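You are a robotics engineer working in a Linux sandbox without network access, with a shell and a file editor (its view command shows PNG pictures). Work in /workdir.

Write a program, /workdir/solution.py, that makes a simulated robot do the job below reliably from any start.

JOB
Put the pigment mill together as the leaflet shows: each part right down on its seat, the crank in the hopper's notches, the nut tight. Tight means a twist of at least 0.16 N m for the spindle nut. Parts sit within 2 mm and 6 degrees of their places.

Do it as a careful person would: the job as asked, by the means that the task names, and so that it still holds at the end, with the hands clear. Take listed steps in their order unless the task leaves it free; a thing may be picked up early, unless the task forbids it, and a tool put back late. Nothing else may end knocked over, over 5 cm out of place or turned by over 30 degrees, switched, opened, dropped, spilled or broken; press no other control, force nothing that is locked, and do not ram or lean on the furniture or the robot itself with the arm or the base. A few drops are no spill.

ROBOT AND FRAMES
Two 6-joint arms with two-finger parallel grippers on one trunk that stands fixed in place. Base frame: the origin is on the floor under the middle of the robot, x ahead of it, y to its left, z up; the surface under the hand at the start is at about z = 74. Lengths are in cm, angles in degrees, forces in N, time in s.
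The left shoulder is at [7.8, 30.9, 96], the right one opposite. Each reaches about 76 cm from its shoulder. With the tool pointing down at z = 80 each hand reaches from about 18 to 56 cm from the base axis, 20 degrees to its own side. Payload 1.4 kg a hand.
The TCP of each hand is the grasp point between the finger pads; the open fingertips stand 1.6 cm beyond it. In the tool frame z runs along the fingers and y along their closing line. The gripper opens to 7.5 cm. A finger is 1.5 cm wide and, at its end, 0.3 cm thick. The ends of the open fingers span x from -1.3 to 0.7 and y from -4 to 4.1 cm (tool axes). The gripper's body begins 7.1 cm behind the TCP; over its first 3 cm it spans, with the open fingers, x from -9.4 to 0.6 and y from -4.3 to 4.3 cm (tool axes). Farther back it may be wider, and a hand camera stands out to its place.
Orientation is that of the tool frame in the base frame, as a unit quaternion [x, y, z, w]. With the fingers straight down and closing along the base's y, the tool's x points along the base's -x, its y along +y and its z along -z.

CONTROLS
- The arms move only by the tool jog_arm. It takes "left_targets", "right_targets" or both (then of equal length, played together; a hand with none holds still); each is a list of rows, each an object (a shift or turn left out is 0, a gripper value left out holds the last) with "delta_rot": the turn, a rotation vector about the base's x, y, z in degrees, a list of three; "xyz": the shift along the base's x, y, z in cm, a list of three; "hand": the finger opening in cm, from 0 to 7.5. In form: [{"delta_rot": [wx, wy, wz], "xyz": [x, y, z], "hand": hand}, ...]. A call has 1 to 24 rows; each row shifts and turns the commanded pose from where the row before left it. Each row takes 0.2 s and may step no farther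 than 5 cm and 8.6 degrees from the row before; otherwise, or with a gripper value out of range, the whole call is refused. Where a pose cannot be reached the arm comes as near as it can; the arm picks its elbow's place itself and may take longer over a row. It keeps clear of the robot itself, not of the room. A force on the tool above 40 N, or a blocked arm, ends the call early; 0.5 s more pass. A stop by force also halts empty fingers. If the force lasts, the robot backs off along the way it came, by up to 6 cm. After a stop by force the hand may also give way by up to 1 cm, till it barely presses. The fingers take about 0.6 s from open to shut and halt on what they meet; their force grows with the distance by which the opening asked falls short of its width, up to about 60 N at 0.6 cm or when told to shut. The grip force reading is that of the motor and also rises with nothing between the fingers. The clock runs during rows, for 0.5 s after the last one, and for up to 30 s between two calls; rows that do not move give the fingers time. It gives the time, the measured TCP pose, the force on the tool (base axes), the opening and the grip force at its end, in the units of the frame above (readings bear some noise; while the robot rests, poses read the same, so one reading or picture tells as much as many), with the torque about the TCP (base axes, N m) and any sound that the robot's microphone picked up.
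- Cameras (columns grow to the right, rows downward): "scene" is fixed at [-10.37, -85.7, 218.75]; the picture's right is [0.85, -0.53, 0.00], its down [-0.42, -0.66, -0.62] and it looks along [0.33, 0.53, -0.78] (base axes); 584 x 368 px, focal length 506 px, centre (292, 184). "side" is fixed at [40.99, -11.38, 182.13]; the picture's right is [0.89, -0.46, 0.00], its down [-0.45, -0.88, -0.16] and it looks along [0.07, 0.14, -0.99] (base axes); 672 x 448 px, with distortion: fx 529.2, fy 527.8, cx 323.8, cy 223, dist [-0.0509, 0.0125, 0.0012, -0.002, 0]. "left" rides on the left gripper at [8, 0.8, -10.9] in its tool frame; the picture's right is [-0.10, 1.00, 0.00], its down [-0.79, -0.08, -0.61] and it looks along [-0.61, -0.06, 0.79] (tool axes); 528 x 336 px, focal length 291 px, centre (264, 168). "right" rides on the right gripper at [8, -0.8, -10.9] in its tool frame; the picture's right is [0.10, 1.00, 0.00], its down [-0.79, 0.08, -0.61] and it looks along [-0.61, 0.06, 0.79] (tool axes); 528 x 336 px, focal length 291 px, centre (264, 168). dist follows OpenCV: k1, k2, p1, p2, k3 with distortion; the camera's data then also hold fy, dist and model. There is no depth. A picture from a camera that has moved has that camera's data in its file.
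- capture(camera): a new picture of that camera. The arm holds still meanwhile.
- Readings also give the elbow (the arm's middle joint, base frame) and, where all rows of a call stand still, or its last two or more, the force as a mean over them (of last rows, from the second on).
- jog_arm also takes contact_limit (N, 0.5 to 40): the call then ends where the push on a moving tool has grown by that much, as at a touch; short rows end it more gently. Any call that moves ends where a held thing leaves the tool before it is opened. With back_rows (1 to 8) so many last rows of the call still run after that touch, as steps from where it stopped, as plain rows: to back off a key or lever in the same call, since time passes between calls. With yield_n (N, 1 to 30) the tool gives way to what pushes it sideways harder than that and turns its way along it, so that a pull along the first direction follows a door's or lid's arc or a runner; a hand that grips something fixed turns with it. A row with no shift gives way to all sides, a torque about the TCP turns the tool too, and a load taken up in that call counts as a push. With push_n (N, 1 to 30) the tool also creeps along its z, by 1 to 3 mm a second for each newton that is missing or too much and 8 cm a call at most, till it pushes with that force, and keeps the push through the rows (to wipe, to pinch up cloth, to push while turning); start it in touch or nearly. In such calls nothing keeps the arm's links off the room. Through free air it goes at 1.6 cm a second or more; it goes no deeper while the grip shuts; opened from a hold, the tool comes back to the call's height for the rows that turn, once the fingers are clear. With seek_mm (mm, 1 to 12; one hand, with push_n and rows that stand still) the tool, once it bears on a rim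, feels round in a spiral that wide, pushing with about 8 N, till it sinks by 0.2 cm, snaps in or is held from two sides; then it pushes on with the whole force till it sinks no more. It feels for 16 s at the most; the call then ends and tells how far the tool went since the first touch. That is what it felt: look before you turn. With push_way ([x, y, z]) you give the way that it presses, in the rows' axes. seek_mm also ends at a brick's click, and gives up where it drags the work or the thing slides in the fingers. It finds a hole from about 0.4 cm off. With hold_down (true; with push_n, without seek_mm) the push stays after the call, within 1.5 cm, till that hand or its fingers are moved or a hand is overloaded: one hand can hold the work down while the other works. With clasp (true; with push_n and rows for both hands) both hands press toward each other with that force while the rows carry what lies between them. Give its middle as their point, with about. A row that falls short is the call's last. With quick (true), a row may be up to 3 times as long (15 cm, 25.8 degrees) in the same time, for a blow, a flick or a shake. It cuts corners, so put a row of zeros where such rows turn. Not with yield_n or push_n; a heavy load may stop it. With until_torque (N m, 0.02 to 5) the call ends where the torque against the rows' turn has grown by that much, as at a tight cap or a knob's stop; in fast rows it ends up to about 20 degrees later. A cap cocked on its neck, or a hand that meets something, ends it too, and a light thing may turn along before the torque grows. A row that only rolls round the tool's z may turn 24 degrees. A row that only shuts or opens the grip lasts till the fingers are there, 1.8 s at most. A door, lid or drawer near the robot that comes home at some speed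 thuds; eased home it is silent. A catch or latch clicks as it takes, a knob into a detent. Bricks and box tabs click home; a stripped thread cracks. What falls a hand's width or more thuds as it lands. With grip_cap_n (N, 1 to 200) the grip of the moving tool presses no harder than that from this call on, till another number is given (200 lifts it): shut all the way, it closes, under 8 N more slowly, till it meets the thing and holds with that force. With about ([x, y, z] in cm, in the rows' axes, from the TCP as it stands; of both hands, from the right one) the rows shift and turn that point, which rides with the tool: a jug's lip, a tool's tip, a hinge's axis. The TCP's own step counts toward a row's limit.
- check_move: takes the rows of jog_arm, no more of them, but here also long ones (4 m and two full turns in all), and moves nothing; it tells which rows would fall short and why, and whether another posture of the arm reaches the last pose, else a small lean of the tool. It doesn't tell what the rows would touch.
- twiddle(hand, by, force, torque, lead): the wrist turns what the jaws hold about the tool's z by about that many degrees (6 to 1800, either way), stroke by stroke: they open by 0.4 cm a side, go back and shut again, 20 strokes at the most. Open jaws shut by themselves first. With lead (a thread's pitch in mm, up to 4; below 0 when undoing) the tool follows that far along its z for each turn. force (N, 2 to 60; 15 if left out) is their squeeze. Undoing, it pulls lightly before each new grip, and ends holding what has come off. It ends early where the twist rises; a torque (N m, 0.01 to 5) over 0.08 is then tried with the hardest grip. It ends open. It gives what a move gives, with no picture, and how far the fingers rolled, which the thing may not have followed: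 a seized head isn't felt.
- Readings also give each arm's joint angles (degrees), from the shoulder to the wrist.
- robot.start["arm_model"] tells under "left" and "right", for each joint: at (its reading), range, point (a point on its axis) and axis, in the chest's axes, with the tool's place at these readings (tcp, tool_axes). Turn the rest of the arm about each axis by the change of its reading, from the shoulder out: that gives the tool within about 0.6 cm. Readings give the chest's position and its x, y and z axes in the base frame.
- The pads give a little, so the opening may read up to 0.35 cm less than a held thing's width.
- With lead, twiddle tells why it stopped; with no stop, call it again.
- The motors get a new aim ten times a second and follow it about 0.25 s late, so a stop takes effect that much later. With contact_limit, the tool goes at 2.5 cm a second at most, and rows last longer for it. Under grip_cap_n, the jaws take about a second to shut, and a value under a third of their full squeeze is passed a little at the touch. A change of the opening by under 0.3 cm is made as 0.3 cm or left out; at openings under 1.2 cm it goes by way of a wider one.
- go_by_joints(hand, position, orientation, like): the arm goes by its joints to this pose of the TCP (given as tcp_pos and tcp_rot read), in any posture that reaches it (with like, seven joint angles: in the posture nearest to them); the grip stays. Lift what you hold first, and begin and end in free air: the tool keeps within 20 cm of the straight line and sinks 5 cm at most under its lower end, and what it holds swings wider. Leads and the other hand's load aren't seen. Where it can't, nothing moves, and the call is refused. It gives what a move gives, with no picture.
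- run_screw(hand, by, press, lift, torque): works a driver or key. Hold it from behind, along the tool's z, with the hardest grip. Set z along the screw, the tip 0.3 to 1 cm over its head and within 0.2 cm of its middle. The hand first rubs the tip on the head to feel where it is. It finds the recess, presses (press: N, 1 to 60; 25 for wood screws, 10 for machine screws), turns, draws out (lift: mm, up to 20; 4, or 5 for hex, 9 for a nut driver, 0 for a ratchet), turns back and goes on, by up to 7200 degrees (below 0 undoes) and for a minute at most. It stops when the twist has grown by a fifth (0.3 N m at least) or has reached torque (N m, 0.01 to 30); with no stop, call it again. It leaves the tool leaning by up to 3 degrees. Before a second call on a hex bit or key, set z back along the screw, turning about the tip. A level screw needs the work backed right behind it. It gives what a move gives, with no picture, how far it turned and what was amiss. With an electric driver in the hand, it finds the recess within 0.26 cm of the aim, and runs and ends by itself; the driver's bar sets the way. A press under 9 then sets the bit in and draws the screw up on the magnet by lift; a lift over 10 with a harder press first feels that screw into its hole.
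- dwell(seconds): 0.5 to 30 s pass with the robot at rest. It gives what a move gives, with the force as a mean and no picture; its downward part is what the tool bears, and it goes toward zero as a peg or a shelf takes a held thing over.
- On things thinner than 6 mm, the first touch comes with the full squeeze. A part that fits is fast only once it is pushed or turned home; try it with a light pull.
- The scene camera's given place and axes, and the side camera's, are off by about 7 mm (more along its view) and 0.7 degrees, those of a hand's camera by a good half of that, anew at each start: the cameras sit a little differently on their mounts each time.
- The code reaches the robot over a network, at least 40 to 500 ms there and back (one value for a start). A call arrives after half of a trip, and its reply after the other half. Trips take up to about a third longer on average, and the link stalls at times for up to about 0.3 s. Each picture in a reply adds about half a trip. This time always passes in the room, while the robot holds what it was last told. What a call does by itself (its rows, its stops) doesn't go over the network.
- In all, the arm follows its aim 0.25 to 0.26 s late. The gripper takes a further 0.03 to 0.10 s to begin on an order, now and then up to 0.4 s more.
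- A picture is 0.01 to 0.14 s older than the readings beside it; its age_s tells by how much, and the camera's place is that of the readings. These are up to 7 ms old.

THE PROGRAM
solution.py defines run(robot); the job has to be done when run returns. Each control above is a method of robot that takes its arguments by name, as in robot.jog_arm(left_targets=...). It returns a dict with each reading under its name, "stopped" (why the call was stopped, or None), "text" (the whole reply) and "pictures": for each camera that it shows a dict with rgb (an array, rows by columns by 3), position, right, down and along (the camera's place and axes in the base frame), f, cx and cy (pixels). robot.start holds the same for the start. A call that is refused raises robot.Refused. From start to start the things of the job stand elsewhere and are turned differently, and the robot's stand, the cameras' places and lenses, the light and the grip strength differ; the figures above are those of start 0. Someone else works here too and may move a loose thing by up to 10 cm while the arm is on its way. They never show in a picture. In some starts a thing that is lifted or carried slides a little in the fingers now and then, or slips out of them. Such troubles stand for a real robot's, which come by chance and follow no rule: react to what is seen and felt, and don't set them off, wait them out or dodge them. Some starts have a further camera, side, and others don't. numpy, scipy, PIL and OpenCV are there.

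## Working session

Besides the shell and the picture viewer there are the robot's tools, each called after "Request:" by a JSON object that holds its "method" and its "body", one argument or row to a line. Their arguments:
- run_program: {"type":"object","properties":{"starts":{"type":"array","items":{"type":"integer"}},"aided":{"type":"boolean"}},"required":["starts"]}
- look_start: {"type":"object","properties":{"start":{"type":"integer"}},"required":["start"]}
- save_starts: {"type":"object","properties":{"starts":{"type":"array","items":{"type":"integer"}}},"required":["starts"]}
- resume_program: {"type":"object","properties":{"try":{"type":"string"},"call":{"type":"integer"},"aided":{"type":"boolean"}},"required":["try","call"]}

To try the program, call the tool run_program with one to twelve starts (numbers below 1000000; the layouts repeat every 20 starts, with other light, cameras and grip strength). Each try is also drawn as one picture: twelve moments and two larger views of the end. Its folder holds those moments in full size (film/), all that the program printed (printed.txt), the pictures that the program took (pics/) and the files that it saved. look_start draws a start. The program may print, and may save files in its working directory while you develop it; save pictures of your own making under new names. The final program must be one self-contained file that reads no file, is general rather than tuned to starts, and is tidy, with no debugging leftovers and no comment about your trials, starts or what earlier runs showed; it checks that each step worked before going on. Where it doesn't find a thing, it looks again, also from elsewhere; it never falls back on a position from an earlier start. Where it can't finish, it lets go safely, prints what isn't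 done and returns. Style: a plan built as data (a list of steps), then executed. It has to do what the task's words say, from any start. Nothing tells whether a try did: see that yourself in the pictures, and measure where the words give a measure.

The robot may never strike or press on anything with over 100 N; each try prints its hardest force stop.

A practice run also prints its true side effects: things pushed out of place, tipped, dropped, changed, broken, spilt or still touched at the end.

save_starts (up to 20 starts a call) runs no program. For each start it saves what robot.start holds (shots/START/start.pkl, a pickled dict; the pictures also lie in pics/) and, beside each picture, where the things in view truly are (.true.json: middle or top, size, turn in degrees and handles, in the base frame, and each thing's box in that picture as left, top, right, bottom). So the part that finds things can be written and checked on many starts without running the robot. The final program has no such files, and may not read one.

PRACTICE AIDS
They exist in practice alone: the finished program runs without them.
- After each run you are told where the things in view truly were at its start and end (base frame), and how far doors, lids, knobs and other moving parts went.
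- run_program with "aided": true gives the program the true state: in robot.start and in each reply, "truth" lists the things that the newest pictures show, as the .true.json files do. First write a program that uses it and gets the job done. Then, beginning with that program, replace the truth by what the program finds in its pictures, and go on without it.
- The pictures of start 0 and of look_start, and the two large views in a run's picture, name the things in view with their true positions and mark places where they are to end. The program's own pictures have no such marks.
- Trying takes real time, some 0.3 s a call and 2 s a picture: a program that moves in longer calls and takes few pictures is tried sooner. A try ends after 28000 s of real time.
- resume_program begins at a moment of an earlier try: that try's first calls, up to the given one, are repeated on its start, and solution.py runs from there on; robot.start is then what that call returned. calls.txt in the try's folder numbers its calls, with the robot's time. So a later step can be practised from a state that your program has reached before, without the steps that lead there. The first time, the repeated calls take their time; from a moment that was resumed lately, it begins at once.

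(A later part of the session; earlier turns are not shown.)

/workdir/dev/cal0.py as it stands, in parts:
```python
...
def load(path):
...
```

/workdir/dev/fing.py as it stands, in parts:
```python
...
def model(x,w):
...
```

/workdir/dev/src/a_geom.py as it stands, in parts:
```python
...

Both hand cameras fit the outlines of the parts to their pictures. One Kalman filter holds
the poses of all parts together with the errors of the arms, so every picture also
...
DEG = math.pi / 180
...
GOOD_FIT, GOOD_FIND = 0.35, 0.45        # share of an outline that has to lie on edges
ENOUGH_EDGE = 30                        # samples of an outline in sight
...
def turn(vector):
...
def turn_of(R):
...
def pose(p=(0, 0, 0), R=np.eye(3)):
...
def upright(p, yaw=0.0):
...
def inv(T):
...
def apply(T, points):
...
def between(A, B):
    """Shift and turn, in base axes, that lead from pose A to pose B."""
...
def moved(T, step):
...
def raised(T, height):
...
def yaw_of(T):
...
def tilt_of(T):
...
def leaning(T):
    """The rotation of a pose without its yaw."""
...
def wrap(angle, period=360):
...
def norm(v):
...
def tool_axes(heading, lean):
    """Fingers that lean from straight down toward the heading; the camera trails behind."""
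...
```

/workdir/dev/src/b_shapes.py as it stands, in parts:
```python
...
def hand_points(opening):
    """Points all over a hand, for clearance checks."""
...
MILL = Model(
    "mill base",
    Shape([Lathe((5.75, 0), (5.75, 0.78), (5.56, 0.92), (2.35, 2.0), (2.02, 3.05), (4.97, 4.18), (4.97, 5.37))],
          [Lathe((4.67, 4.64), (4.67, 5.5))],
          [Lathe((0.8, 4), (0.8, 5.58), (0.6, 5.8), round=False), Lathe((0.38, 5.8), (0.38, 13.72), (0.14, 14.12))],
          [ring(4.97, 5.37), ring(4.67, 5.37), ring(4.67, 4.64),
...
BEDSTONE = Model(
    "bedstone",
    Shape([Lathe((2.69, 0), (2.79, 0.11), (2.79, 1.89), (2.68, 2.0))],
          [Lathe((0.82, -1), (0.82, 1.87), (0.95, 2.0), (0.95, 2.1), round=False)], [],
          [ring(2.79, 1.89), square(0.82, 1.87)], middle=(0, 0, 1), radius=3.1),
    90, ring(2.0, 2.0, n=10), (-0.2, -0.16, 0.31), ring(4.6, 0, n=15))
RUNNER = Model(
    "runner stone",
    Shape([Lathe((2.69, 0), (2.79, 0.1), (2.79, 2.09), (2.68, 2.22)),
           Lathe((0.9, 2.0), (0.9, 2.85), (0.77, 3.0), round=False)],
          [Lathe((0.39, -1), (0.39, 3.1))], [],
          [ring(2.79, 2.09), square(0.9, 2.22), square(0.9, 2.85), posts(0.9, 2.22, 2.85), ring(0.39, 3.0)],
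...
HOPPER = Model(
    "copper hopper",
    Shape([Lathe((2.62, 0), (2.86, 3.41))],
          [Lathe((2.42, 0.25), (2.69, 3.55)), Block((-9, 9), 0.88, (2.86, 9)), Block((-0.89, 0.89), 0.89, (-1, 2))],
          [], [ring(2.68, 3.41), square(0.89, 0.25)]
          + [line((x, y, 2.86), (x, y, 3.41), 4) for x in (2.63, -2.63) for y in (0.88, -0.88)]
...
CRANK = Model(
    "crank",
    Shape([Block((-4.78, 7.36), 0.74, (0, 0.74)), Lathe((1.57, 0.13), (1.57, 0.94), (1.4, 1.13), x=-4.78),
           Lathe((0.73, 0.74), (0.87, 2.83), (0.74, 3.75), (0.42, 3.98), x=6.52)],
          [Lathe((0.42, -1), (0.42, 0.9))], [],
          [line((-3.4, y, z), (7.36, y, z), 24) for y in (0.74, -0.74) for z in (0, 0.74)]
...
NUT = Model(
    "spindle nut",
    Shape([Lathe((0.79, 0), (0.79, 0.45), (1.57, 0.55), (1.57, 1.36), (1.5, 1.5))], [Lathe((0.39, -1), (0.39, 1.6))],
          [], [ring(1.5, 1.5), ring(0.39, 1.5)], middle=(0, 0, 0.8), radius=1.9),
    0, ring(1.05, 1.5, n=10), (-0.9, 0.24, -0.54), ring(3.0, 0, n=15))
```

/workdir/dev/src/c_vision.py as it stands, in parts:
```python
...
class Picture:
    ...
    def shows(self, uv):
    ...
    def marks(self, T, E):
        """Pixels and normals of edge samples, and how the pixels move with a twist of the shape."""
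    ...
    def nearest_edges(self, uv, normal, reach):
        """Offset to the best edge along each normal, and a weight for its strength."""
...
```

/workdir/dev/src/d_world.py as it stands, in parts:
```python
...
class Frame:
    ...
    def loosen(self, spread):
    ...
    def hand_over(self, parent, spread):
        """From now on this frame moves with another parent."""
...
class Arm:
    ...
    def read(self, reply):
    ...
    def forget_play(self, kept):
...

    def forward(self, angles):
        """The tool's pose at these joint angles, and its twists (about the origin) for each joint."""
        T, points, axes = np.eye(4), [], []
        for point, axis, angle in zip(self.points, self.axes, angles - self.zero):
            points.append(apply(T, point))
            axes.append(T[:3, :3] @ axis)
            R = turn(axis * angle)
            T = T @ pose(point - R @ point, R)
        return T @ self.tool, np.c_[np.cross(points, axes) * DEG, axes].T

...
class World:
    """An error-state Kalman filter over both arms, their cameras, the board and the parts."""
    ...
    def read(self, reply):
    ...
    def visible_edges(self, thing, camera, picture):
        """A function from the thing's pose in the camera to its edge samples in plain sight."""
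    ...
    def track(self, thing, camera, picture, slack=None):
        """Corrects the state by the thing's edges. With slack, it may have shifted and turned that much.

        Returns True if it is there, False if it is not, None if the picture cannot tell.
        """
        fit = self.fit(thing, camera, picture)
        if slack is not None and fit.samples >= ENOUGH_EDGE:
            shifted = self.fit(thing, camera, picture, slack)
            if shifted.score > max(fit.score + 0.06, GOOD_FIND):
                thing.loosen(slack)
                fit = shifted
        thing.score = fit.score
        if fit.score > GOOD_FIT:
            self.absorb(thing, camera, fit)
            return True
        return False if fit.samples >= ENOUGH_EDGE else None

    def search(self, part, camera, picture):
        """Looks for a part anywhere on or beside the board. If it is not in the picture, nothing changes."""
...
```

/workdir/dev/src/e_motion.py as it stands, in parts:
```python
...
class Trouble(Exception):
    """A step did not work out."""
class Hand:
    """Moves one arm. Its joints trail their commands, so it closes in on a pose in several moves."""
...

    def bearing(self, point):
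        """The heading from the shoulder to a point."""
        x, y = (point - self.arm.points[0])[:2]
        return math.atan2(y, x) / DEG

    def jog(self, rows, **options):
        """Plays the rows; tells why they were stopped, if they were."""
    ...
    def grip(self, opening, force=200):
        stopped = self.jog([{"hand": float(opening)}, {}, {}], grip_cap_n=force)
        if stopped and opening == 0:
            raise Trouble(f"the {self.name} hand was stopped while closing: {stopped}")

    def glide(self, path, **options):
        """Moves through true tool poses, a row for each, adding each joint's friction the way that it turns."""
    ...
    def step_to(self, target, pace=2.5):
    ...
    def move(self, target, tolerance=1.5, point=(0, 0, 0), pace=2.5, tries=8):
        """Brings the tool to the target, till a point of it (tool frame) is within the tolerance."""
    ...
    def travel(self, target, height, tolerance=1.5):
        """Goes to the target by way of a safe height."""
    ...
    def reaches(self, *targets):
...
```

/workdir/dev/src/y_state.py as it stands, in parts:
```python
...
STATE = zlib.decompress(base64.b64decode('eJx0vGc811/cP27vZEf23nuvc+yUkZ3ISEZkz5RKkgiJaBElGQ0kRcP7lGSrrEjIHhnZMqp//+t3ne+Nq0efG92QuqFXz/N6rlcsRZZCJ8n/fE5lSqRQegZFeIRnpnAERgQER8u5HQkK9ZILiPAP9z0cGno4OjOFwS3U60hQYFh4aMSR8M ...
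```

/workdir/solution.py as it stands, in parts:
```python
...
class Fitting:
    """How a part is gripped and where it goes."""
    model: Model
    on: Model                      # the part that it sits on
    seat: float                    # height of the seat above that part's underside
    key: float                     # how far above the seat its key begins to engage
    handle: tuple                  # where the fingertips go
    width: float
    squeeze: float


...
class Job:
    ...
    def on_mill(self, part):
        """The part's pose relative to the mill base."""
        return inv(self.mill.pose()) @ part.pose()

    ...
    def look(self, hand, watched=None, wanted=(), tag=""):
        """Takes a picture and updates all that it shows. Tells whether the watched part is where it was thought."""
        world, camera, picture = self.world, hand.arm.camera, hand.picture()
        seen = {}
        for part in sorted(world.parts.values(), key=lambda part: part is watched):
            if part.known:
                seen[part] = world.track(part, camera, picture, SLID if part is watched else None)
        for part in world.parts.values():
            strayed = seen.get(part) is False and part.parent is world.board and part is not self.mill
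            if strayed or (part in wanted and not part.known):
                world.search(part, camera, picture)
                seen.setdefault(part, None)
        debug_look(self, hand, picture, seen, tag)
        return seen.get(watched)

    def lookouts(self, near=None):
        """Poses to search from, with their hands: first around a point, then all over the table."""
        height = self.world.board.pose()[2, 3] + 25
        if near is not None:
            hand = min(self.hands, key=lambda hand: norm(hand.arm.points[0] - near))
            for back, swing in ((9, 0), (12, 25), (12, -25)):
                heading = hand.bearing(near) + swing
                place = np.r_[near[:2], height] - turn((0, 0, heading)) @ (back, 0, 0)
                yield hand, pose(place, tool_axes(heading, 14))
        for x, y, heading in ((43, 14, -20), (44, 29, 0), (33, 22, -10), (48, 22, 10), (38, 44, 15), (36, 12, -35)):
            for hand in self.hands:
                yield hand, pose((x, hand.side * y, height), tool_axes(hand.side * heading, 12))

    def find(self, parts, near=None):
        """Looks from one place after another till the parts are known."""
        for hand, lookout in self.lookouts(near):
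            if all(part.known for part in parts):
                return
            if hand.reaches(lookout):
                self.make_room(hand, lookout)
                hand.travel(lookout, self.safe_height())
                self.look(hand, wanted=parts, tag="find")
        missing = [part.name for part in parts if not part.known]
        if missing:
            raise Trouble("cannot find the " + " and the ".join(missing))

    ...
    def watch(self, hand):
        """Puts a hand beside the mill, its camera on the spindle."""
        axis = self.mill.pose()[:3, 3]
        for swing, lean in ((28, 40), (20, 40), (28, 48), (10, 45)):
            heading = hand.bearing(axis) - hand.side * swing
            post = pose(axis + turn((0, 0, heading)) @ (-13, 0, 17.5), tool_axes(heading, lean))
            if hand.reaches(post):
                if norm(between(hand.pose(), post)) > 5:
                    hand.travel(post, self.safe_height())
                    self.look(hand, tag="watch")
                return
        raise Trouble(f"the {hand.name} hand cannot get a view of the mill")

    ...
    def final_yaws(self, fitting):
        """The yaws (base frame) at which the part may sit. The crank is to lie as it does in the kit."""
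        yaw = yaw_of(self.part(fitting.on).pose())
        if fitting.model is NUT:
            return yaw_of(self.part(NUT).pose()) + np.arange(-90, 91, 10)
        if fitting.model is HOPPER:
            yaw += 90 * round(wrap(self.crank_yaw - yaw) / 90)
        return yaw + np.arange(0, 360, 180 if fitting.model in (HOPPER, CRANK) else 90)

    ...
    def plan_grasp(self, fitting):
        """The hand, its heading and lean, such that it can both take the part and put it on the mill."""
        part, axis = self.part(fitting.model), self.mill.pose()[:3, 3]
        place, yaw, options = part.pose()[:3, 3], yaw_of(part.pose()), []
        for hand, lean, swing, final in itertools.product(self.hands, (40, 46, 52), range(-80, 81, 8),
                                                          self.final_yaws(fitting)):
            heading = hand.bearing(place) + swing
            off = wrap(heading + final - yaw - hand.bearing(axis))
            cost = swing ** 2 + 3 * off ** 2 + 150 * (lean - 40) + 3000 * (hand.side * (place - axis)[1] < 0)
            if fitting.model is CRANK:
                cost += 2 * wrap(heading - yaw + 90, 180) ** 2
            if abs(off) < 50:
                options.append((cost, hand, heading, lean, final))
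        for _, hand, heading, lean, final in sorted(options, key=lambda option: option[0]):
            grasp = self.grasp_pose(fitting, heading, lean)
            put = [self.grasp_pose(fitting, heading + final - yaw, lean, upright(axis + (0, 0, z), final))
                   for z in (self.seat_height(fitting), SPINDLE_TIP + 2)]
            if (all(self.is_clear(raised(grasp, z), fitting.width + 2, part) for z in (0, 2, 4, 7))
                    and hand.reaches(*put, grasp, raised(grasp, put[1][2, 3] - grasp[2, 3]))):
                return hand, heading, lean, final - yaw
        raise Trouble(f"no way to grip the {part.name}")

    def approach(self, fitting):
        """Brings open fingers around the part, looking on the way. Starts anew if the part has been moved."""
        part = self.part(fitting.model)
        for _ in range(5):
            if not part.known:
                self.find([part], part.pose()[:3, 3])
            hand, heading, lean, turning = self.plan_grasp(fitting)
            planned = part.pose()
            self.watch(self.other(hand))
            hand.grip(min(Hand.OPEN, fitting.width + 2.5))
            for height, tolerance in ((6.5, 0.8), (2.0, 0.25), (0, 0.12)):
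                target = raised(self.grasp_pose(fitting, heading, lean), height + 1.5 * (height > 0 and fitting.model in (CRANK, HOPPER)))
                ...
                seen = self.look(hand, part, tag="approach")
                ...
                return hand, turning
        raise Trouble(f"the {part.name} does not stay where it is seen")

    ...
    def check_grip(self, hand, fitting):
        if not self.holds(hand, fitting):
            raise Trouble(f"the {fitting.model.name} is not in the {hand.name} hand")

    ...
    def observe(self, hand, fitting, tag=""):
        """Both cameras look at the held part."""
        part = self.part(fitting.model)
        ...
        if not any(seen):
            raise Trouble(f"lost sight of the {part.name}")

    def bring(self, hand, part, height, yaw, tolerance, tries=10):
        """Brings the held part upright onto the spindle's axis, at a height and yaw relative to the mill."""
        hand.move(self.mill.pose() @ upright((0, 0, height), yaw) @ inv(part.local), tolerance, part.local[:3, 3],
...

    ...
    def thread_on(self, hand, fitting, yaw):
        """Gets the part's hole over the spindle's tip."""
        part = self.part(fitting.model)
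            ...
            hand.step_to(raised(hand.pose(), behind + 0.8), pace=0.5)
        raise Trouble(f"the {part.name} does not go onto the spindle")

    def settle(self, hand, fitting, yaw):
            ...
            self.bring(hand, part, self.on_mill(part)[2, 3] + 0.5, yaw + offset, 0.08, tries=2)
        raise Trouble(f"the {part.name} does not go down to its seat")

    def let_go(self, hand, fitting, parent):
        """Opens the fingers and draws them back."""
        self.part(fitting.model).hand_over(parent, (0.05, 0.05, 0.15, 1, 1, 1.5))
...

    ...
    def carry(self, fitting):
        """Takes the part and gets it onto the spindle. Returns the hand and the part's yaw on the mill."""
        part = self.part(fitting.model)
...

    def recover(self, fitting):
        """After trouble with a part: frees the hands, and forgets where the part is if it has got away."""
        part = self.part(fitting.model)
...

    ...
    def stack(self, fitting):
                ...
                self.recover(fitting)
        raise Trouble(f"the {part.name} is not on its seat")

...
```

```bash
cd /workdir/dev; cp -r src src_v1; python3 - <<'EOF'
import re
p='src/d_world.py'; s=open(p).read()
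s=s.replace('''        fit = self.fit(thing, camera, picture)
        if slack is not None and fit.samples >= ENOUGH_EDGE:
            shifted = self.fit(thing, camera, picture, slack)
            if shifted.score > max(fit.score + 0.06, GOOD_FIND):
                thing.loosen(slack)
                fit = shifted
        thing.score = fit.score
''','''        fit = self.fit(thing, camera, picture)
        if slack is not None and fit.samples >= ENOUGH_EDGE:
            shifted = self.fit(thing, camera, picture, slack)
            if shifted.score > max(fit.score + 0.06, GOOD_FIND):
                fit = shifted
                if thing.parent in self.arms and thing.parent is not camera.parent:
                    thing.parent.give_way()
                    thing.loosen(slack / 8)
                else:
                    thing.loosen(slack)
        thing.score = fit.score
''')
s=s.replace('''    def forward(self, angles):''','''    def give_way(self):
        """The joints may have yielded to a load."""
        self.world.doubt[self.slots[6:], self.slots[6:]] += 2 * self.PLAY ** 2

    def forward(self, angles):''')
open(p,'w').write(s)
EOF
cat > src/f_job.py <<'EOF'


# ---------------------------------------------------------------- the job

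@dataclass(frozen=True)
class Fitting:
    """How a part is gripped and where it goes."""
    model: Model
    on: Model                      # the part that it sits on
    seat: float                    # height of the seat above that part's underside
    key: float                     # how far above the seat its key begins to engage
    aim: float                     # how well its hole has to be centred over the spindle
    handle: tuple                  # where the fingertips go
    width: float
    squeeze: float


FITTINGS = {fitting.model: fitting for fitting in (
    Fitting(BEDSTONE, MILL, 4.62, 1.2, 0.3, (0, 0, 0.4), 5.5, 60),
    Fitting(RUNNER, BEDSTONE, 2.0, 0, 0.12, (0, 0, 0.4), 5.5, 60),
    Fitting(HOPPER, RUNNER, 2.19, 0.8, 0.3, (0, 0, 1.0), 5.5, 30),
    Fitting(CRANK, HOPPER, 2.85, 0.6, 0.12, (6.52, 0, 1.3), 1.6, 60),
    Fitting(NUT, CRANK, 0.86, 0, 0.12, (0, 0, 0.5), 3.05, 40))}

TIP = np.array([0.45, 0, 1.5])                  # the lowest corner of the leaning fingers (tool frame)
SLID = np.array([0.4, 0.4, 0.4, 7, 7, 3])       # how far a part may have slid unnoticed
SPINDLE_TIP, THREAD_TOP, PITCH = 14.12, 13.22, 0.125
TIGHT = 0.26                                    # N m, with a margin over the 0.16 asked for
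NUT_SQUEEZE = 24                                # N; the fingers slip before the thread can strip


class Job:
    def __init__(self, robot):
        self.world = World(robot.start)
        self.hands = [Hand(robot, self.world, arm) for arm in self.world.arms]
        self.mill = self.part(MILL)
        self.crank_yaw = self.source = self.worker = None
        for arm in self.world.arms:
            self.world.track(arm, arm.camera, Picture(robot.start["pictures"][arm.name]))

    def part(self, model):
        return self.world.parts[model.name]

    def other(self, hand):
        return self.hands[hand is self.hands[0]]

    def safe_height(self):
        return self.world.board.pose()[2, 3] + 19

    def on_mill(self, part):
        """The part's pose relative to the mill base."""
        return inv(self.mill.pose()) @ part.pose()

    def height(self, part):
        return self.on_mill(part)[2, 3]

    def seat_height(self, fitting):
        return self.height(self.part(fitting.on)) + fitting.seat

    # ------------------------------------------------------------ looking

    def look(self, hand, watched=None, wanted=()):
        """Takes a picture and updates all that it shows. Tells whether the watched part is where it was thought."""
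        world, camera, picture = self.world, hand.arm.camera, hand.picture()
        seen = {}
        for part in sorted(world.parts.values(), key=lambda part: part is watched):
            if part.known:
                seen[part] = world.track(part, camera, picture, SLID if part is watched else None)
        for part in world.parts.values():
            strayed = seen.get(part) is False and part.parent is world.board and part is not self.mill
            if strayed or (part in wanted and not part.known):
                world.search(part, camera, picture)
        return seen.get(watched)

    def lookouts(self, near=None):
        """Poses to search from, with their hands: first around a point, then all over the table."""
        height = self.world.board.pose()[2, 3] + 21
        if near is not None:
            hand = min(self.hands, key=lambda hand: norm(hand.arm.points[0] - near))
            for back, swing in ((9, 0), (12, 25), (12, -25)):
                heading = hand.bearing(near) + swing
                place = np.r_[near[:2], height] - turn((0, 0, heading)) @ (back, 0, 0)
                yield hand, pose(place, tool_axes(heading, 14))
        for x, y, heading in ((43, 14, -20), (47, 26, 0), (33, 22, -10), (50, 18, 10), (38, 44, 15), (36, 12, -35)):
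            for hand in self.hands:
                yield hand, pose((x, hand.side * y, height), tool_axes(hand.side * heading, 12))

    def find(self, parts, near=None):
        """Looks from one place after another till the parts are known."""
        for hand, lookout in self.lookouts(near):
            if all(part.known for part in parts):
                return
            if hand.reaches(lookout):
                self.make_room(hand, lookout)
                hand.travel(lookout, self.safe_height())
                self.look(hand, wanted=parts)
        missing = [part.name for part in parts if not part.known]
        if missing:
            raise Trouble("cannot find the " + " and the ".join(missing))

    def make_room(self, hand, target):
        other = self.other(hand)
        if norm((other.pose() - target)[:2, 3]) < 20:
            self.park(other)

    def park(self, hand):
        height = self.safe_height()
        hand.travel(pose((36, hand.side * 30, height + 4), tool_axes(0, 15)), height)

    def watch(self, hand):
        """Puts a hand beside the mill, its camera on the spindle."""
        axis = self.mill.pose()[:3, 3]
        for swing, lean in ((28, 40), (20, 40), (28, 48), (10, 45)):
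            heading = hand.bearing(axis) - hand.side * swing
            post = pose(axis + turn((0, 0, heading)) @ (-13, 0, 17.5), tool_axes(heading, lean))
            if hand.reaches(post):
                if norm(between(hand.pose(), post)) > 5:
                    hand.travel(post, self.safe_height())
                    self.look(hand)
                return
        raise Trouble(f"the {hand.name} hand cannot get a view of the mill")

    # ------------------------------------------------------------ picking up

    def grasp_pose(self, fitting, heading, lean, T=None):
        T = self.part(fitting.model).pose() if T is None else T
        axes = leaning(T) @ tool_axes(heading, lean)
        return pose(apply(T, fitting.handle) - axes @ TIP, axes)

    def final_yaws(self, fitting):
        """The yaws (base frame) at which the part may sit. The crank is to lie as it does in the kit."""
        if fitting.model is NUT:
            return yaw_of(self.part(NUT).pose()) + np.arange(-90, 91, 10)
        yaw = yaw_of(self.part(MILL if fitting.model is RUNNER else fitting.on).pose())
        if fitting.model in (BEDSTONE, RUNNER):
            return yaw + np.arange(0, 360, 90)
        if fitting.model is HOPPER:
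            return yaw + 90 * round(wrap(self.crank_yaw - yaw) / 90) + np.array([0, 180])
        return [yaw + 180 * round(wrap(self.crank_yaw - yaw) / 180)]

    def is_clear(self, tool, opening, but):
        points = apply(tool, hand_points(opening))
        return not any(part.shape.holds(apply(inv(part.pose()), points), 0.6).any()
                       for part in self.world.parts.values() if part.known and part is not but)

    def plan_grasp(self, fitting):
        """The hand, its heading and lean, such that it can both take the part and put it on the mill."""
        part, axis = self.part(fitting.model), self.mill.pose()[:3, 3]
        place, yaw, options = part.pose()[:3, 3], yaw_of(part.pose()), []
        for hand, lean, swing, final in itertools.product(self.hands, (40, 46, 52), range(-80, 81, 8),
                                                          self.final_yaws(fitting)):
            heading = hand.bearing(place) + swing
            off = wrap(heading + final - yaw - hand.bearing(axis))
            cost = swing ** 2 + 3 * off ** 2 + 150 * (lean - 40) + 3000 * (hand.side * (place - axis)[1] < 0)
            if fitting.model is CRANK:
                cost += 2 * wrap(heading - yaw + 90, 180) ** 2
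            if abs(off) < 50:
                options.append((cost, hand, heading, lean, final))
        for _, hand, heading, lean, final in sorted(options, key=lambda option: option[0]):
            grasp = self.grasp_pose(fitting, heading, lean)
            put = [self.grasp_pose(fitting, heading + final - yaw, lean, upright(axis + (0, 0, z), final))
                   for z in (self.seat_height(fitting), SPINDLE_TIP + 2)]
            if (all(self.is_clear(raised(grasp, z), fitting.width + 2, part) for z in (0, 2, 4, 7))
                    and hand.reaches(*put, grasp, raised(grasp, put[1][2, 3] - grasp[2, 3]))):
                return hand, heading, lean, final - yaw
        raise Trouble(f"no way to grip the {part.name}")

    def approach(self, fitting):
        """Brings open fingers around the part, looking on the way. Starts anew if the part has been moved."""
        part = self.part(fitting.model)
        tall = 1.5 * (fitting.model in (CRANK, HOPPER))
        for _ in range(5):
            if not part.known:
                self.find([part], part.pose()[:3, 3])
            hand, heading, lean, turning = self.plan_grasp(fitting)
            planned = part.pose()
            self.watch(self.other(hand))
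            hand.grip(min(Hand.OPEN, fitting.width + 2.5))
            for height, tolerance in ((6.5 + tall, 0.8), (2.0 + tall, 0.25), (0, 0.12)):
                hand.travel(raised(self.grasp_pose(fitting, heading, lean), height), self.safe_height(), tolerance)
                seen = self.look(hand, part)
                change = between(planned, part.pose())
                if not seen or norm(change[:3]) > 1.5 or norm(change[3:]) > 15:
                    part.known = seen or norm(change[:3]) > 1.5
                    hand.move(raised(hand.pose(), 7 + tall - height))
                    break
            else:
                hand.move(self.grasp_pose(fitting, heading, lean), 0.12, TIP, pace=1)
                return hand, turning
        raise Trouble(f"the {part.name} does not stay where it is seen")

    def take(self, hand, fitting):
        hand.grip(0, fitting.squeeze)
        self.part(fitting.model).hand_over(hand.arm, (0.15, 0.15, 0.1, 2, 2, 1.5))
        self.check_grip(hand, fitting)

    def holds(self, hand, fitting):
        return abs(hand.arm.opening - fitting.width) < 0.55

    def check_grip(self, hand, fitting):
        if not self.holds(hand, fitting):
            raise Trouble(f"the {fitting.model.name} is not in the {hand.name} hand")

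    # ------------------------------------------------------------ putting on the spindle

    def observe(self, hand, fitting):
        """Both cameras look at the held part."""
        part = self.part(fitting.model)
        self.check_grip(hand, fitting)
        part.loosen((0.03, 0.03, 0.03, 0.5, 0.5, 0.3))
        if not any([self.look(h, part) for h in (hand, self.other(hand))]):
            raise Trouble(f"lost sight of the {part.name}")

    def bring(self, hand, part, height, yaw, tolerance, tries=10):
        """Brings the held part upright onto the spindle's axis, at a height and yaw relative to the mill."""
        hand.move(self.mill.pose() @ upright((0, 0, height), yaw) @ inv(part.local), tolerance, part.local[:3, 3],
                  tries=tries)

    def sink(self, hand, part, height, stride, push=0.5):
        """Lowers the held part to a height, or till it bears. Returns how far the hand is behind its command."""
        behind, free = 0.0, None
        while behind < push and self.height(part) - behind > height + 0.1:
            before = self.height(part)
            drop = min(stride if behind < 0.3 else 0.25, before - behind - height)
            hand.step_to(raised(hand.pose(), -drop), pace=0.5)
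            behind = max(0.0, behind + drop - (before - self.height(part)) - 0.04)
            if behind < 0.05 or free is None:
                free = min(hand.arm.force[2], np.inf if free is None else free + 1)
            elif behind > 0.12 and hand.arm.force[2] - free > 16 * push - 2:
                break
        return behind

    def thread_on(self, hand, fitting, yaw):
        """Gets the part's hole over the spindle's tip."""
        part = self.part(fitting.model)
        self.bring(hand, part, SPINDLE_TIP + 1.8, yaw, 0.5)
        self.observe(hand, fitting)
        for _ in range(6):
            for _ in range(3):
                self.bring(hand, part, SPINDLE_TIP + 0.4, yaw, 0.07)
                self.observe(hand, fitting)
                if norm(self.on_mill(part)[:2, 3]) < fitting.aim:
                    break
            for height in (0.05, -0.3):
                self.bring(hand, part, SPINDLE_TIP + height, yaw, 0.0, tries=1)
            behind = self.sink(hand, part, SPINDLE_TIP - 1.0, 0.35)
            self.observe(hand, fitting)
            if self.height(part) < SPINDLE_TIP - 0.35 and norm(self.on_mill(part)[:2, 3]) < 0.7:
                return
            hand.step_to(raised(hand.pose(), behind + 0.8), pace=0.5)
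        raise Trouble(f"the {part.name} does not go onto the spindle")

    def settle(self, hand, fitting, yaw):
        """Lowers the part along the spindle and onto its seat, feeling for its key."""
        part = self.part(fitting.model)
        for offset in (0, 0, 3, -3, 6, -6, 0, 10, -10):
            ready = self.seat_height(fitting) + fitting.key + 0.35
            behind = self.sink(hand, part, ready, 1.5, push=0.8)
            if self.height(part) < ready + 0.5:
                self.observe(hand, fitting)
                if fitting.key:
                    self.bring(hand, part, ready - 0.1, yaw + offset, 0.08, tries=4)
                behind = self.sink(hand, part, self.seat_height(fitting) - 1.0, 0.35)
            hand.arm.forget_play(0.6)
            self.observe(hand, fitting)
            gap = self.height(part) - self.seat_height(fitting)
            hand.step_to(raised(hand.pose(), behind - 0.1), pace=0.5)
            if gap < 0.2:
                return
            self.bring(hand, part, self.height(part) + 0.5, yaw + offset, 0.08, tries=2)
        raise Trouble(f"the {part.name} does not go down to its seat")

    def let_go(self, hand, fitting, parent):
        """Opens the fingers and draws them back."""
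        self.part(fitting.model).hand_over(parent, (0.05, 0.05, 0.15, 1, 1, 1.5))
        hand.grip(min(Hand.OPEN, fitting.width + 1.4))
        hand.move(hand.pose() @ pose((0, 0, -5.5)), pace=1.2)

    def is_seated(self, fitting):
        T = self.on_mill(self.part(fitting.model))
        return abs(T[2, 3] - self.seat_height(fitting)) < 0.2 and norm(T[:2, 3]) < 0.25 and tilt_of(T) < 3

    def carry(self, fitting):
        """Takes the part and gets it onto the spindle. Returns the hand and the part's yaw on the mill."""
        part = self.part(fitting.model)
        hand, turning = self.approach(fitting)
        wanted, self.source = yaw_of(part.pose()) + turning, part.pose()
        self.take(hand, fitting)
        hand.move(raised(hand.pose(), 3), pace=1)
        self.look(hand, part)
        hand.move(raised(hand.pose(), SPINDLE_TIP + 1.8 - self.height(part)), 1.0, pace=1.8)
        self.check_grip(hand, fitting)
        yaw = min(self.final_yaws(fitting), key=lambda yaw: abs(wrap(yaw - wanted))) - yaw_of(self.mill.pose())
        self.thread_on(hand, fitting, yaw)
        return hand, yaw

    def put_back(self, hand, fitting):
        """Returns the held part to where it was taken from."""
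        part = self.part(fitting.model)
        clear = SPINDLE_TIP + 2
        hand.move(raised(hand.pose(), max(0.0, clear - self.height(part))), 0.8, pace=1)
        for height in (clear, 1.5):
            hand.move(raised(self.source, height) @ inv(part.local), 0.4)
        self.sink(hand, part, -1.0, 0.35)
        self.let_go(hand, fitting, self.world.board)

    def recover(self, fitting):
        """After trouble with a part: frees the hands, and forgets where the part is if it has got away."""
        part = self.part(fitting.model)
        for hand in self.hands:
            if part.parent is hand.arm:
                hand.jog([{}] * 4)
                if self.holds(hand, fitting):
                    self.put_back(hand, fitting)
                    continue
                place = np.r_[part.pose()[:2, 3], self.world.board.pose()[2, 3]]
                part.put(self.world.board, upright(place, yaw_of(part.pose())), SLID)
                part.known = False
                hand.grip(Hand.OPEN)

    def persevere(self, fitting, action):
        for _ in range(5):
            try:
                return action()
            except Trouble as trouble:
                print(f"Trying again: {trouble}.")
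                self.recover(fitting)
        raise Trouble(f"gave up on the {fitting.model.name}")

    # ------------------------------------------------------------ turning the nut

    def nut_pose(self, heading):
        """The tool around the nut, square to the spindle."""
        place = self.mill.pose() @ upright((0, 0, self.height(self.part(NUT))))
        return self.grasp_pose(FITTINGS[NUT], heading, 40, place)

    def swing(self, hand, angle, stride, **options):
        """Turns the hand about the spindle, following its thread; below 0 is clockwise, and down."""
        mill, start = self.mill.pose(), hand.pose()
        angles = np.linspace(0, angle, math.ceil(abs(angle) / stride) + 1)[1:]
        return hand.glide([mill @ upright((0, 0, a * PITCH / 360), a) @ inv(mill) @ start for a in angles], **options)

    def regrip_nut(self, hand, heading):
        """Opens the fingers, swings them back to the heading, and takes the nut where the camera sees it."""
        nut, start = self.part(NUT), hand.heading()
        hand.grip(4.4)
        angles = np.linspace(start, heading, math.ceil(abs(heading - start) / 7.5) + 2)[1:]
        if hand.glide([self.nut_pose(a) for a in angles]):
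            raise Trouble(f"the {hand.name} hand was stopped beside the nut")
        nut.loosen((0.02, 0.02, 0.04, 0.3, 0.3, 0))
        if not self.look(hand, nut):
            raise Trouble("lost sight of the nut")
        hand.move(self.nut_pose(heading), 0.15, TIP, tries=3)
        hand.grip(0, NUT_SQUEEZE)
        self.check_grip(hand, FITTINGS[NUT])

    def snug(self, hand, idle):
        """Turns the nut in small steps till the twist, less the arm's own friction, says that it is tight."""
        for _ in range(20):
            self.swing(hand, -1.5, 2)
            if hand.arm.torque[2] - idle > TIGHT:
                return True
        return False

    # ------------------------------------------------------------ the steps of the plan

    def survey(self):
        self.find(list(self.world.parts.values()))
        self.crank_yaw = yaw_of(self.part(CRANK).pose())

    def stack(self, model):
        fitting, part = FITTINGS[model], self.part(model)

        def attempt():
            hand, yaw = self.carry(fitting)
            self.settle(hand, fitting, yaw)
            self.let_go(hand, fitting, self.mill)
            for h in (hand, self.other(hand)):
                self.look(h, part)

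        self.persevere(fitting, attempt)
        if not self.is_seated(fitting):
            raise Trouble(f"the {part.name} is not on its seat")

    def start_nut(self):
        fitting, nut = FITTINGS[NUT], self.part(NUT)
        hand = self.worker = self.persevere(fitting, lambda: self.carry(fitting))[0]
        self.sink(hand, nut, THREAD_TOP - 0.5, 0.2, push=0.3)
        self.park(self.other(hand))
        self.swing(hand, hand.bearing(self.mill.pose()[:3, 3]) - 38 - hand.heading(), 6)
        nut.hand_over(self.mill, (0.05, 0.05, 0.2, 1, 1, 1))

    def tighten(self):
        hand, nut, idle = self.worker, self.part(NUT), []
        middle = hand.bearing(self.mill.pose()[:3, 3])
        for stroke in range(50):
            self.regrip_nut(hand, middle + 36)
            if self.height(nut) > THREAD_TOP - 0.1:
                hand.step_to(raised(hand.pose(), -0.12))
            near = self.height(nut) - self.seat_height(FITTINGS[NUT]) < 0.08
            stopped = self.swing(hand, -74, 3.2 if near else 6.8, until_torque=0.15)
            if not stopped:
                idle.append(hand.arm.torque[2])
            elif near:
                self.regrip_nut(hand, middle + 15)
                if self.snug(hand, np.median(idle)):
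                    self.swing(hand, 1.5, 2)
                    self.let_go(hand, FITTINGS[NUT], self.mill)
                    return
        raise Trouble("the nut does not get tight")

    def inspect(self):
        """Looks at the whole mill once more, from both sides."""
        for hand in self.hands:
            self.watch(hand)
            self.look(hand, self.part(CRANK))
            self.park(hand)
        loose = [model.name for model, fitting in FITTINGS.items() if not self.is_seated(fitting)]
        if loose:
            raise Trouble("off its seat: " + ", ".join(loose))

    def withdraw(self):
        """Sets down whatever is still held, and takes both hands away."""
        for hand in self.hands:
            try:
                for fitting in FITTINGS.values():
                    self.recover(fitting)
                hand.grip(Hand.OPEN)
                self.park(hand)
            except Trouble as trouble:
                print(f"While withdrawing: {trouble}.")
EOF
cat > src/g_plan.py <<'EOF'


# ---------------------------------------------------------------- the plan

PLAN = [
    ("find the parts", Job.survey),
    ("seat the bedstone on the square boss", Job.stack, BEDSTONE),
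    ("lay the runner stone on the bedstone", Job.stack, RUNNER),
    ("seat the hopper on the runner's square", Job.stack, HOPPER),
    ("lay the crank in the hopper's notches", Job.stack, CRANK),
    ("set the nut on the spindle", Job.start_nut),
    ("run the nut down and tighten it", Job.tighten),
    ("check that all parts sit right", Job.inspect),
]


def run(robot):
    job, to_do = Job(robot), list(PLAN)
    try:
        while to_do:
            _, action, *arguments = to_do[0]
            action(job, *arguments)
            to_do.pop(0)
        print("The mill is put together.")
    except (Trouble, robot.Refused) as trouble:
        print(f"Stopped: {trouble}. Not done: {'; '.join(step[0] for step in to_do)}.")
    job.withdraw()
EOF
python3 - <<'EOF'
p='/workdir/dev/src/e_motion.py'; s=open(p).read()
s=s.replace('''    def bearing(self, point):''','''    def heading(self):
        """Where the fingers lean to."""
        x, y = self.pose()[:2, 1]
        return math.atan2(-x, y) / DEG

    def bearing(self, point):''')
s=s.replace('''[{"hand": float(opening)}, {}, {}]''','''[{"hand": float(opening)}, {}]''')
open(p,'w').write(s)
EOF
cat > src/y_debug.py <<'EOF'


# ================================================================ development hooks
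import pickle, time, sys
np.set_printoptions(suppress=True, precision=2, linewidth=220)
DBG = dict(n=0, calls=0, truth=None, t=0.0, snap=True)


def draw(world, arm, pic, scale=2):
    im = cv2.resize((255 * (pic.rgb / 255) ** .7).astype(np.uint8), None, fx=scale, fy=scale, interpolation=cv2.INTER_CUBIC)
    for t in [arm] + [p for p in world.parts.values() if p.known]:
        T = inv(arm.camera.pose()) @ t.pose()
        E = world.visible_edges(t, arm.camera, pic)(T)
        if len(E) < 2:
            continue
        uv, n, _ = pic.marks(T, E)
        off, w = pic.nearest_edges(uv, n, 1)
        for p, o, ww in zip(uv, off, w):
            cv2.circle(im, tuple(int(x) for x in np.round(((p + .5) * scale - .5) * 16)), int(7 * scale), (0, 255, 0) if ww > .2 and abs(o) < .8 else (255, 0, 0), -1, cv2.LINE_AA, 4)
    return im


class Spy:
    def __init__(self, robot):
        self.robot, self.start, self.Refused = robot, robot.start, robot.Refused

    def __getattr__(self, name):
        f = getattr(self.robot, name)

        def call(**kw):
            r = f(**kw)
            DBG['calls'] += 1
            DBG['t'] = r.get('time_s', DBG['t'])
            DBG['last'] = r
            if r.get('truth'):
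                DBG['truth'] = r.get('truth')
            if r.get('stopped'):
                say('   STOPPED', r['stopped'][:90])
            for l in r['text'].splitlines():
                if 'sound' in l.lower() or 'heard' in l.lower():
                    say('   SOUND', l)
            return r
        return call


def say(*a):
    print(f"[{DBG['calls']:4d} {DBG['t']:6.1f}]", *a)


def truth_of(name):
    for t in DBG['truth'] or []:
        if t['name'] == name:
            return f"TRUE {t['centre']} yaw {t['yaw']} tilt {t['tilt']} foot {t['foot_top_z'][0]}"
    return ''


def debug_rel(job, part, hand):
    T = job.on_mill(part)
    say(f"   {part.name} rel {T[:3, 3]} yaw {yaw_of(part.pose()):.1f} (mill {yaw_of(job.mill.pose()):.1f}) tilt {turn_of(leaning(T))[:2]}",
        truth_of(part.name), 'F', hand.arm.force, 'w', hand.arm.opening)


def after(cls, name):
    def deco(post):
        f = getattr(cls, name)

        def g(self, *a, **k):
            DBG['caller_' + name] = sys._getframe(1).f_code.co_name
            r = f(self, *a, **k)
            post(self, r, *a, **k)
            return r
        setattr(cls, name, g)
    return deco


NOTES = []


@after(Hand, 'picture')
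def _(self, r):
    DBG['pic'] = r
    NOTES.clear()


@after(World, 'track')
def _(self, r, thing, *a):
    if r is not None or thing.score:
        NOTES.append(f"{thing.name[:4]} {thing.score:.2f}{'' if r else '!' if r is False else '?'}")


@after(World, 'search')
def _(self, r, part, *a):
    NOTES.append(f"S:{part.name[:4]} {part.score:.2f}" + (f"@{part.pose()[:3, 3].round(1)} y{yaw_of(part.pose()):.0f} t{tilt_of(part.pose()):.0f}" if r else ''))


@after(Job, 'look')
def _(job, r, hand, *a, **k):
    tag = DBG['caller_look']
    say(DBG['n'], hand.name, tag, ' '.join(NOTES))
    if DBG['snap'] and (tag != 'regrip_nut' or DBG['n'] % 5 == 0):
        cv2.imwrite(f"v{DBG['n']:03d}_{hand.name[0]}_{tag}.jpg", draw(job.world, hand.arm, DBG['pic'])[..., ::-1], [1, 88])
    DBG['n'] += 1


@after(Job, 'observe')
def _(job, r, hand, fitting):
    debug_rel(job, job.part(fitting.model), hand)


@after(Job, 'sink')
def _(job, r, hand, part, *a, **k):
    say('    sink', round(job.height(part), 2), 'behind', round(r, 2), job.on_mill(part)[:2, 3], hand.arm.force)


@after(Job, 'plan_grasp')
def _(job, r, fitting):
    say('PLAN', fitting.model.name, r[0].name, np.array(r[1:]), truth_of(fitting.model.name))


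@after(Job, 'swing')
def _(job, r, hand, *a, **k):
    tr = {t['name'][:4]: t['yaw'] for t in DBG['truth'] or [] if t['name'] in ('spindle nut', 'crank', 'mill base')}
    say('    swing hd', round(hand.heading(), 1), 'z', round(job.height(job.part(NUT)), 3), 'F', hand.arm.force, 'T', hand.arm.torque, 'w', hand.arm.opening, DBG['last'][hand.name + '_finger_force'], tr)


def save_state(job, name):
    w = job.world
    st = dict(doubt=w.doubt, board=w.board.local, crank_yaw=job.crank_yaw, calls=DBG['calls'], lead=[h.lead for h in job.hands],
              arms=[(a.errors, a.camera.local, a.angles) for a in w.arms], worker=job.hands.index(job.worker) if job.worker else None, source=job.source,
              parts={n: (p.local, p.known, w.members.index(p.parent) if p.parent else None) for n, p in w.parts.items()}, start=dict(job.hands[0].robot.start))
    pickle.dump(st, open(f'state_{name}.pkl', 'wb'))
    say('SAVED', name)


def load_state(robot):
    st = pickle.loads(STATE)
    robot.start = st['start']
    job = Job(robot)
    w = job.world
    w.board.local, job.crank_yaw, job.source = st['board'], st['crank_yaw'], st.get('source')
    job.worker = None if st.get('worker') is None else job.hands[st['worker']]
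    for a, h, (e, c, q), lead in zip(w.arms, job.hands, st['arms'], st['lead']):
        a.errors, a.camera.local, a.angles, a.cache, h.lead = e, c, q, None, lead
    for n, (T, known, parent) in st['parts'].items():
        p = w.parts[n]
        p.local, p.known, p.parent = T, known, None if parent is None else w.members[parent]
    w.doubt = st['doubt']
    DBG['calls'] = st['calls']
    job.hands[0].jog([{}])
    return job


def logged(i, step):
    def action(job, *a):
        step[1](job, *a)
        if a:
            debug_rel(job, job.part(a[0]), job.hands[0])
        save_state(job, str(i))
    return (step[0], action) + tuple(step[2:])


PLAN[:] = [logged(i, s) for i, s in enumerate(PLAN)]
plain_run = run


def run(robot):
    plain_run(Spy(robot))
EOF
cat > mkd.sh <<'EOF'
#!/bin/bash
# debug build; extra files appended
/workdir/dev/mk.sh a_geom.py b_shapes.py c_vision.py d_world.py e_motion.py f_job.py g_plan.py y_debug.py "$@"
EOF
chmod +x mkd.sh; sed -i 's/\[a-w\]_/[a-w]_/' load.py; ./mkd.sh; python3 -c "
import sys; sys.path.insert(0,'/workdir'); import solution as s, numpy as np
T=s.pose(R=s.tool_axes(33,40)); x,y=T[:2,1]; print(np.degrees(np.arctan2(-x,y)))"
```

```text
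1470 solution.py
33.0
```

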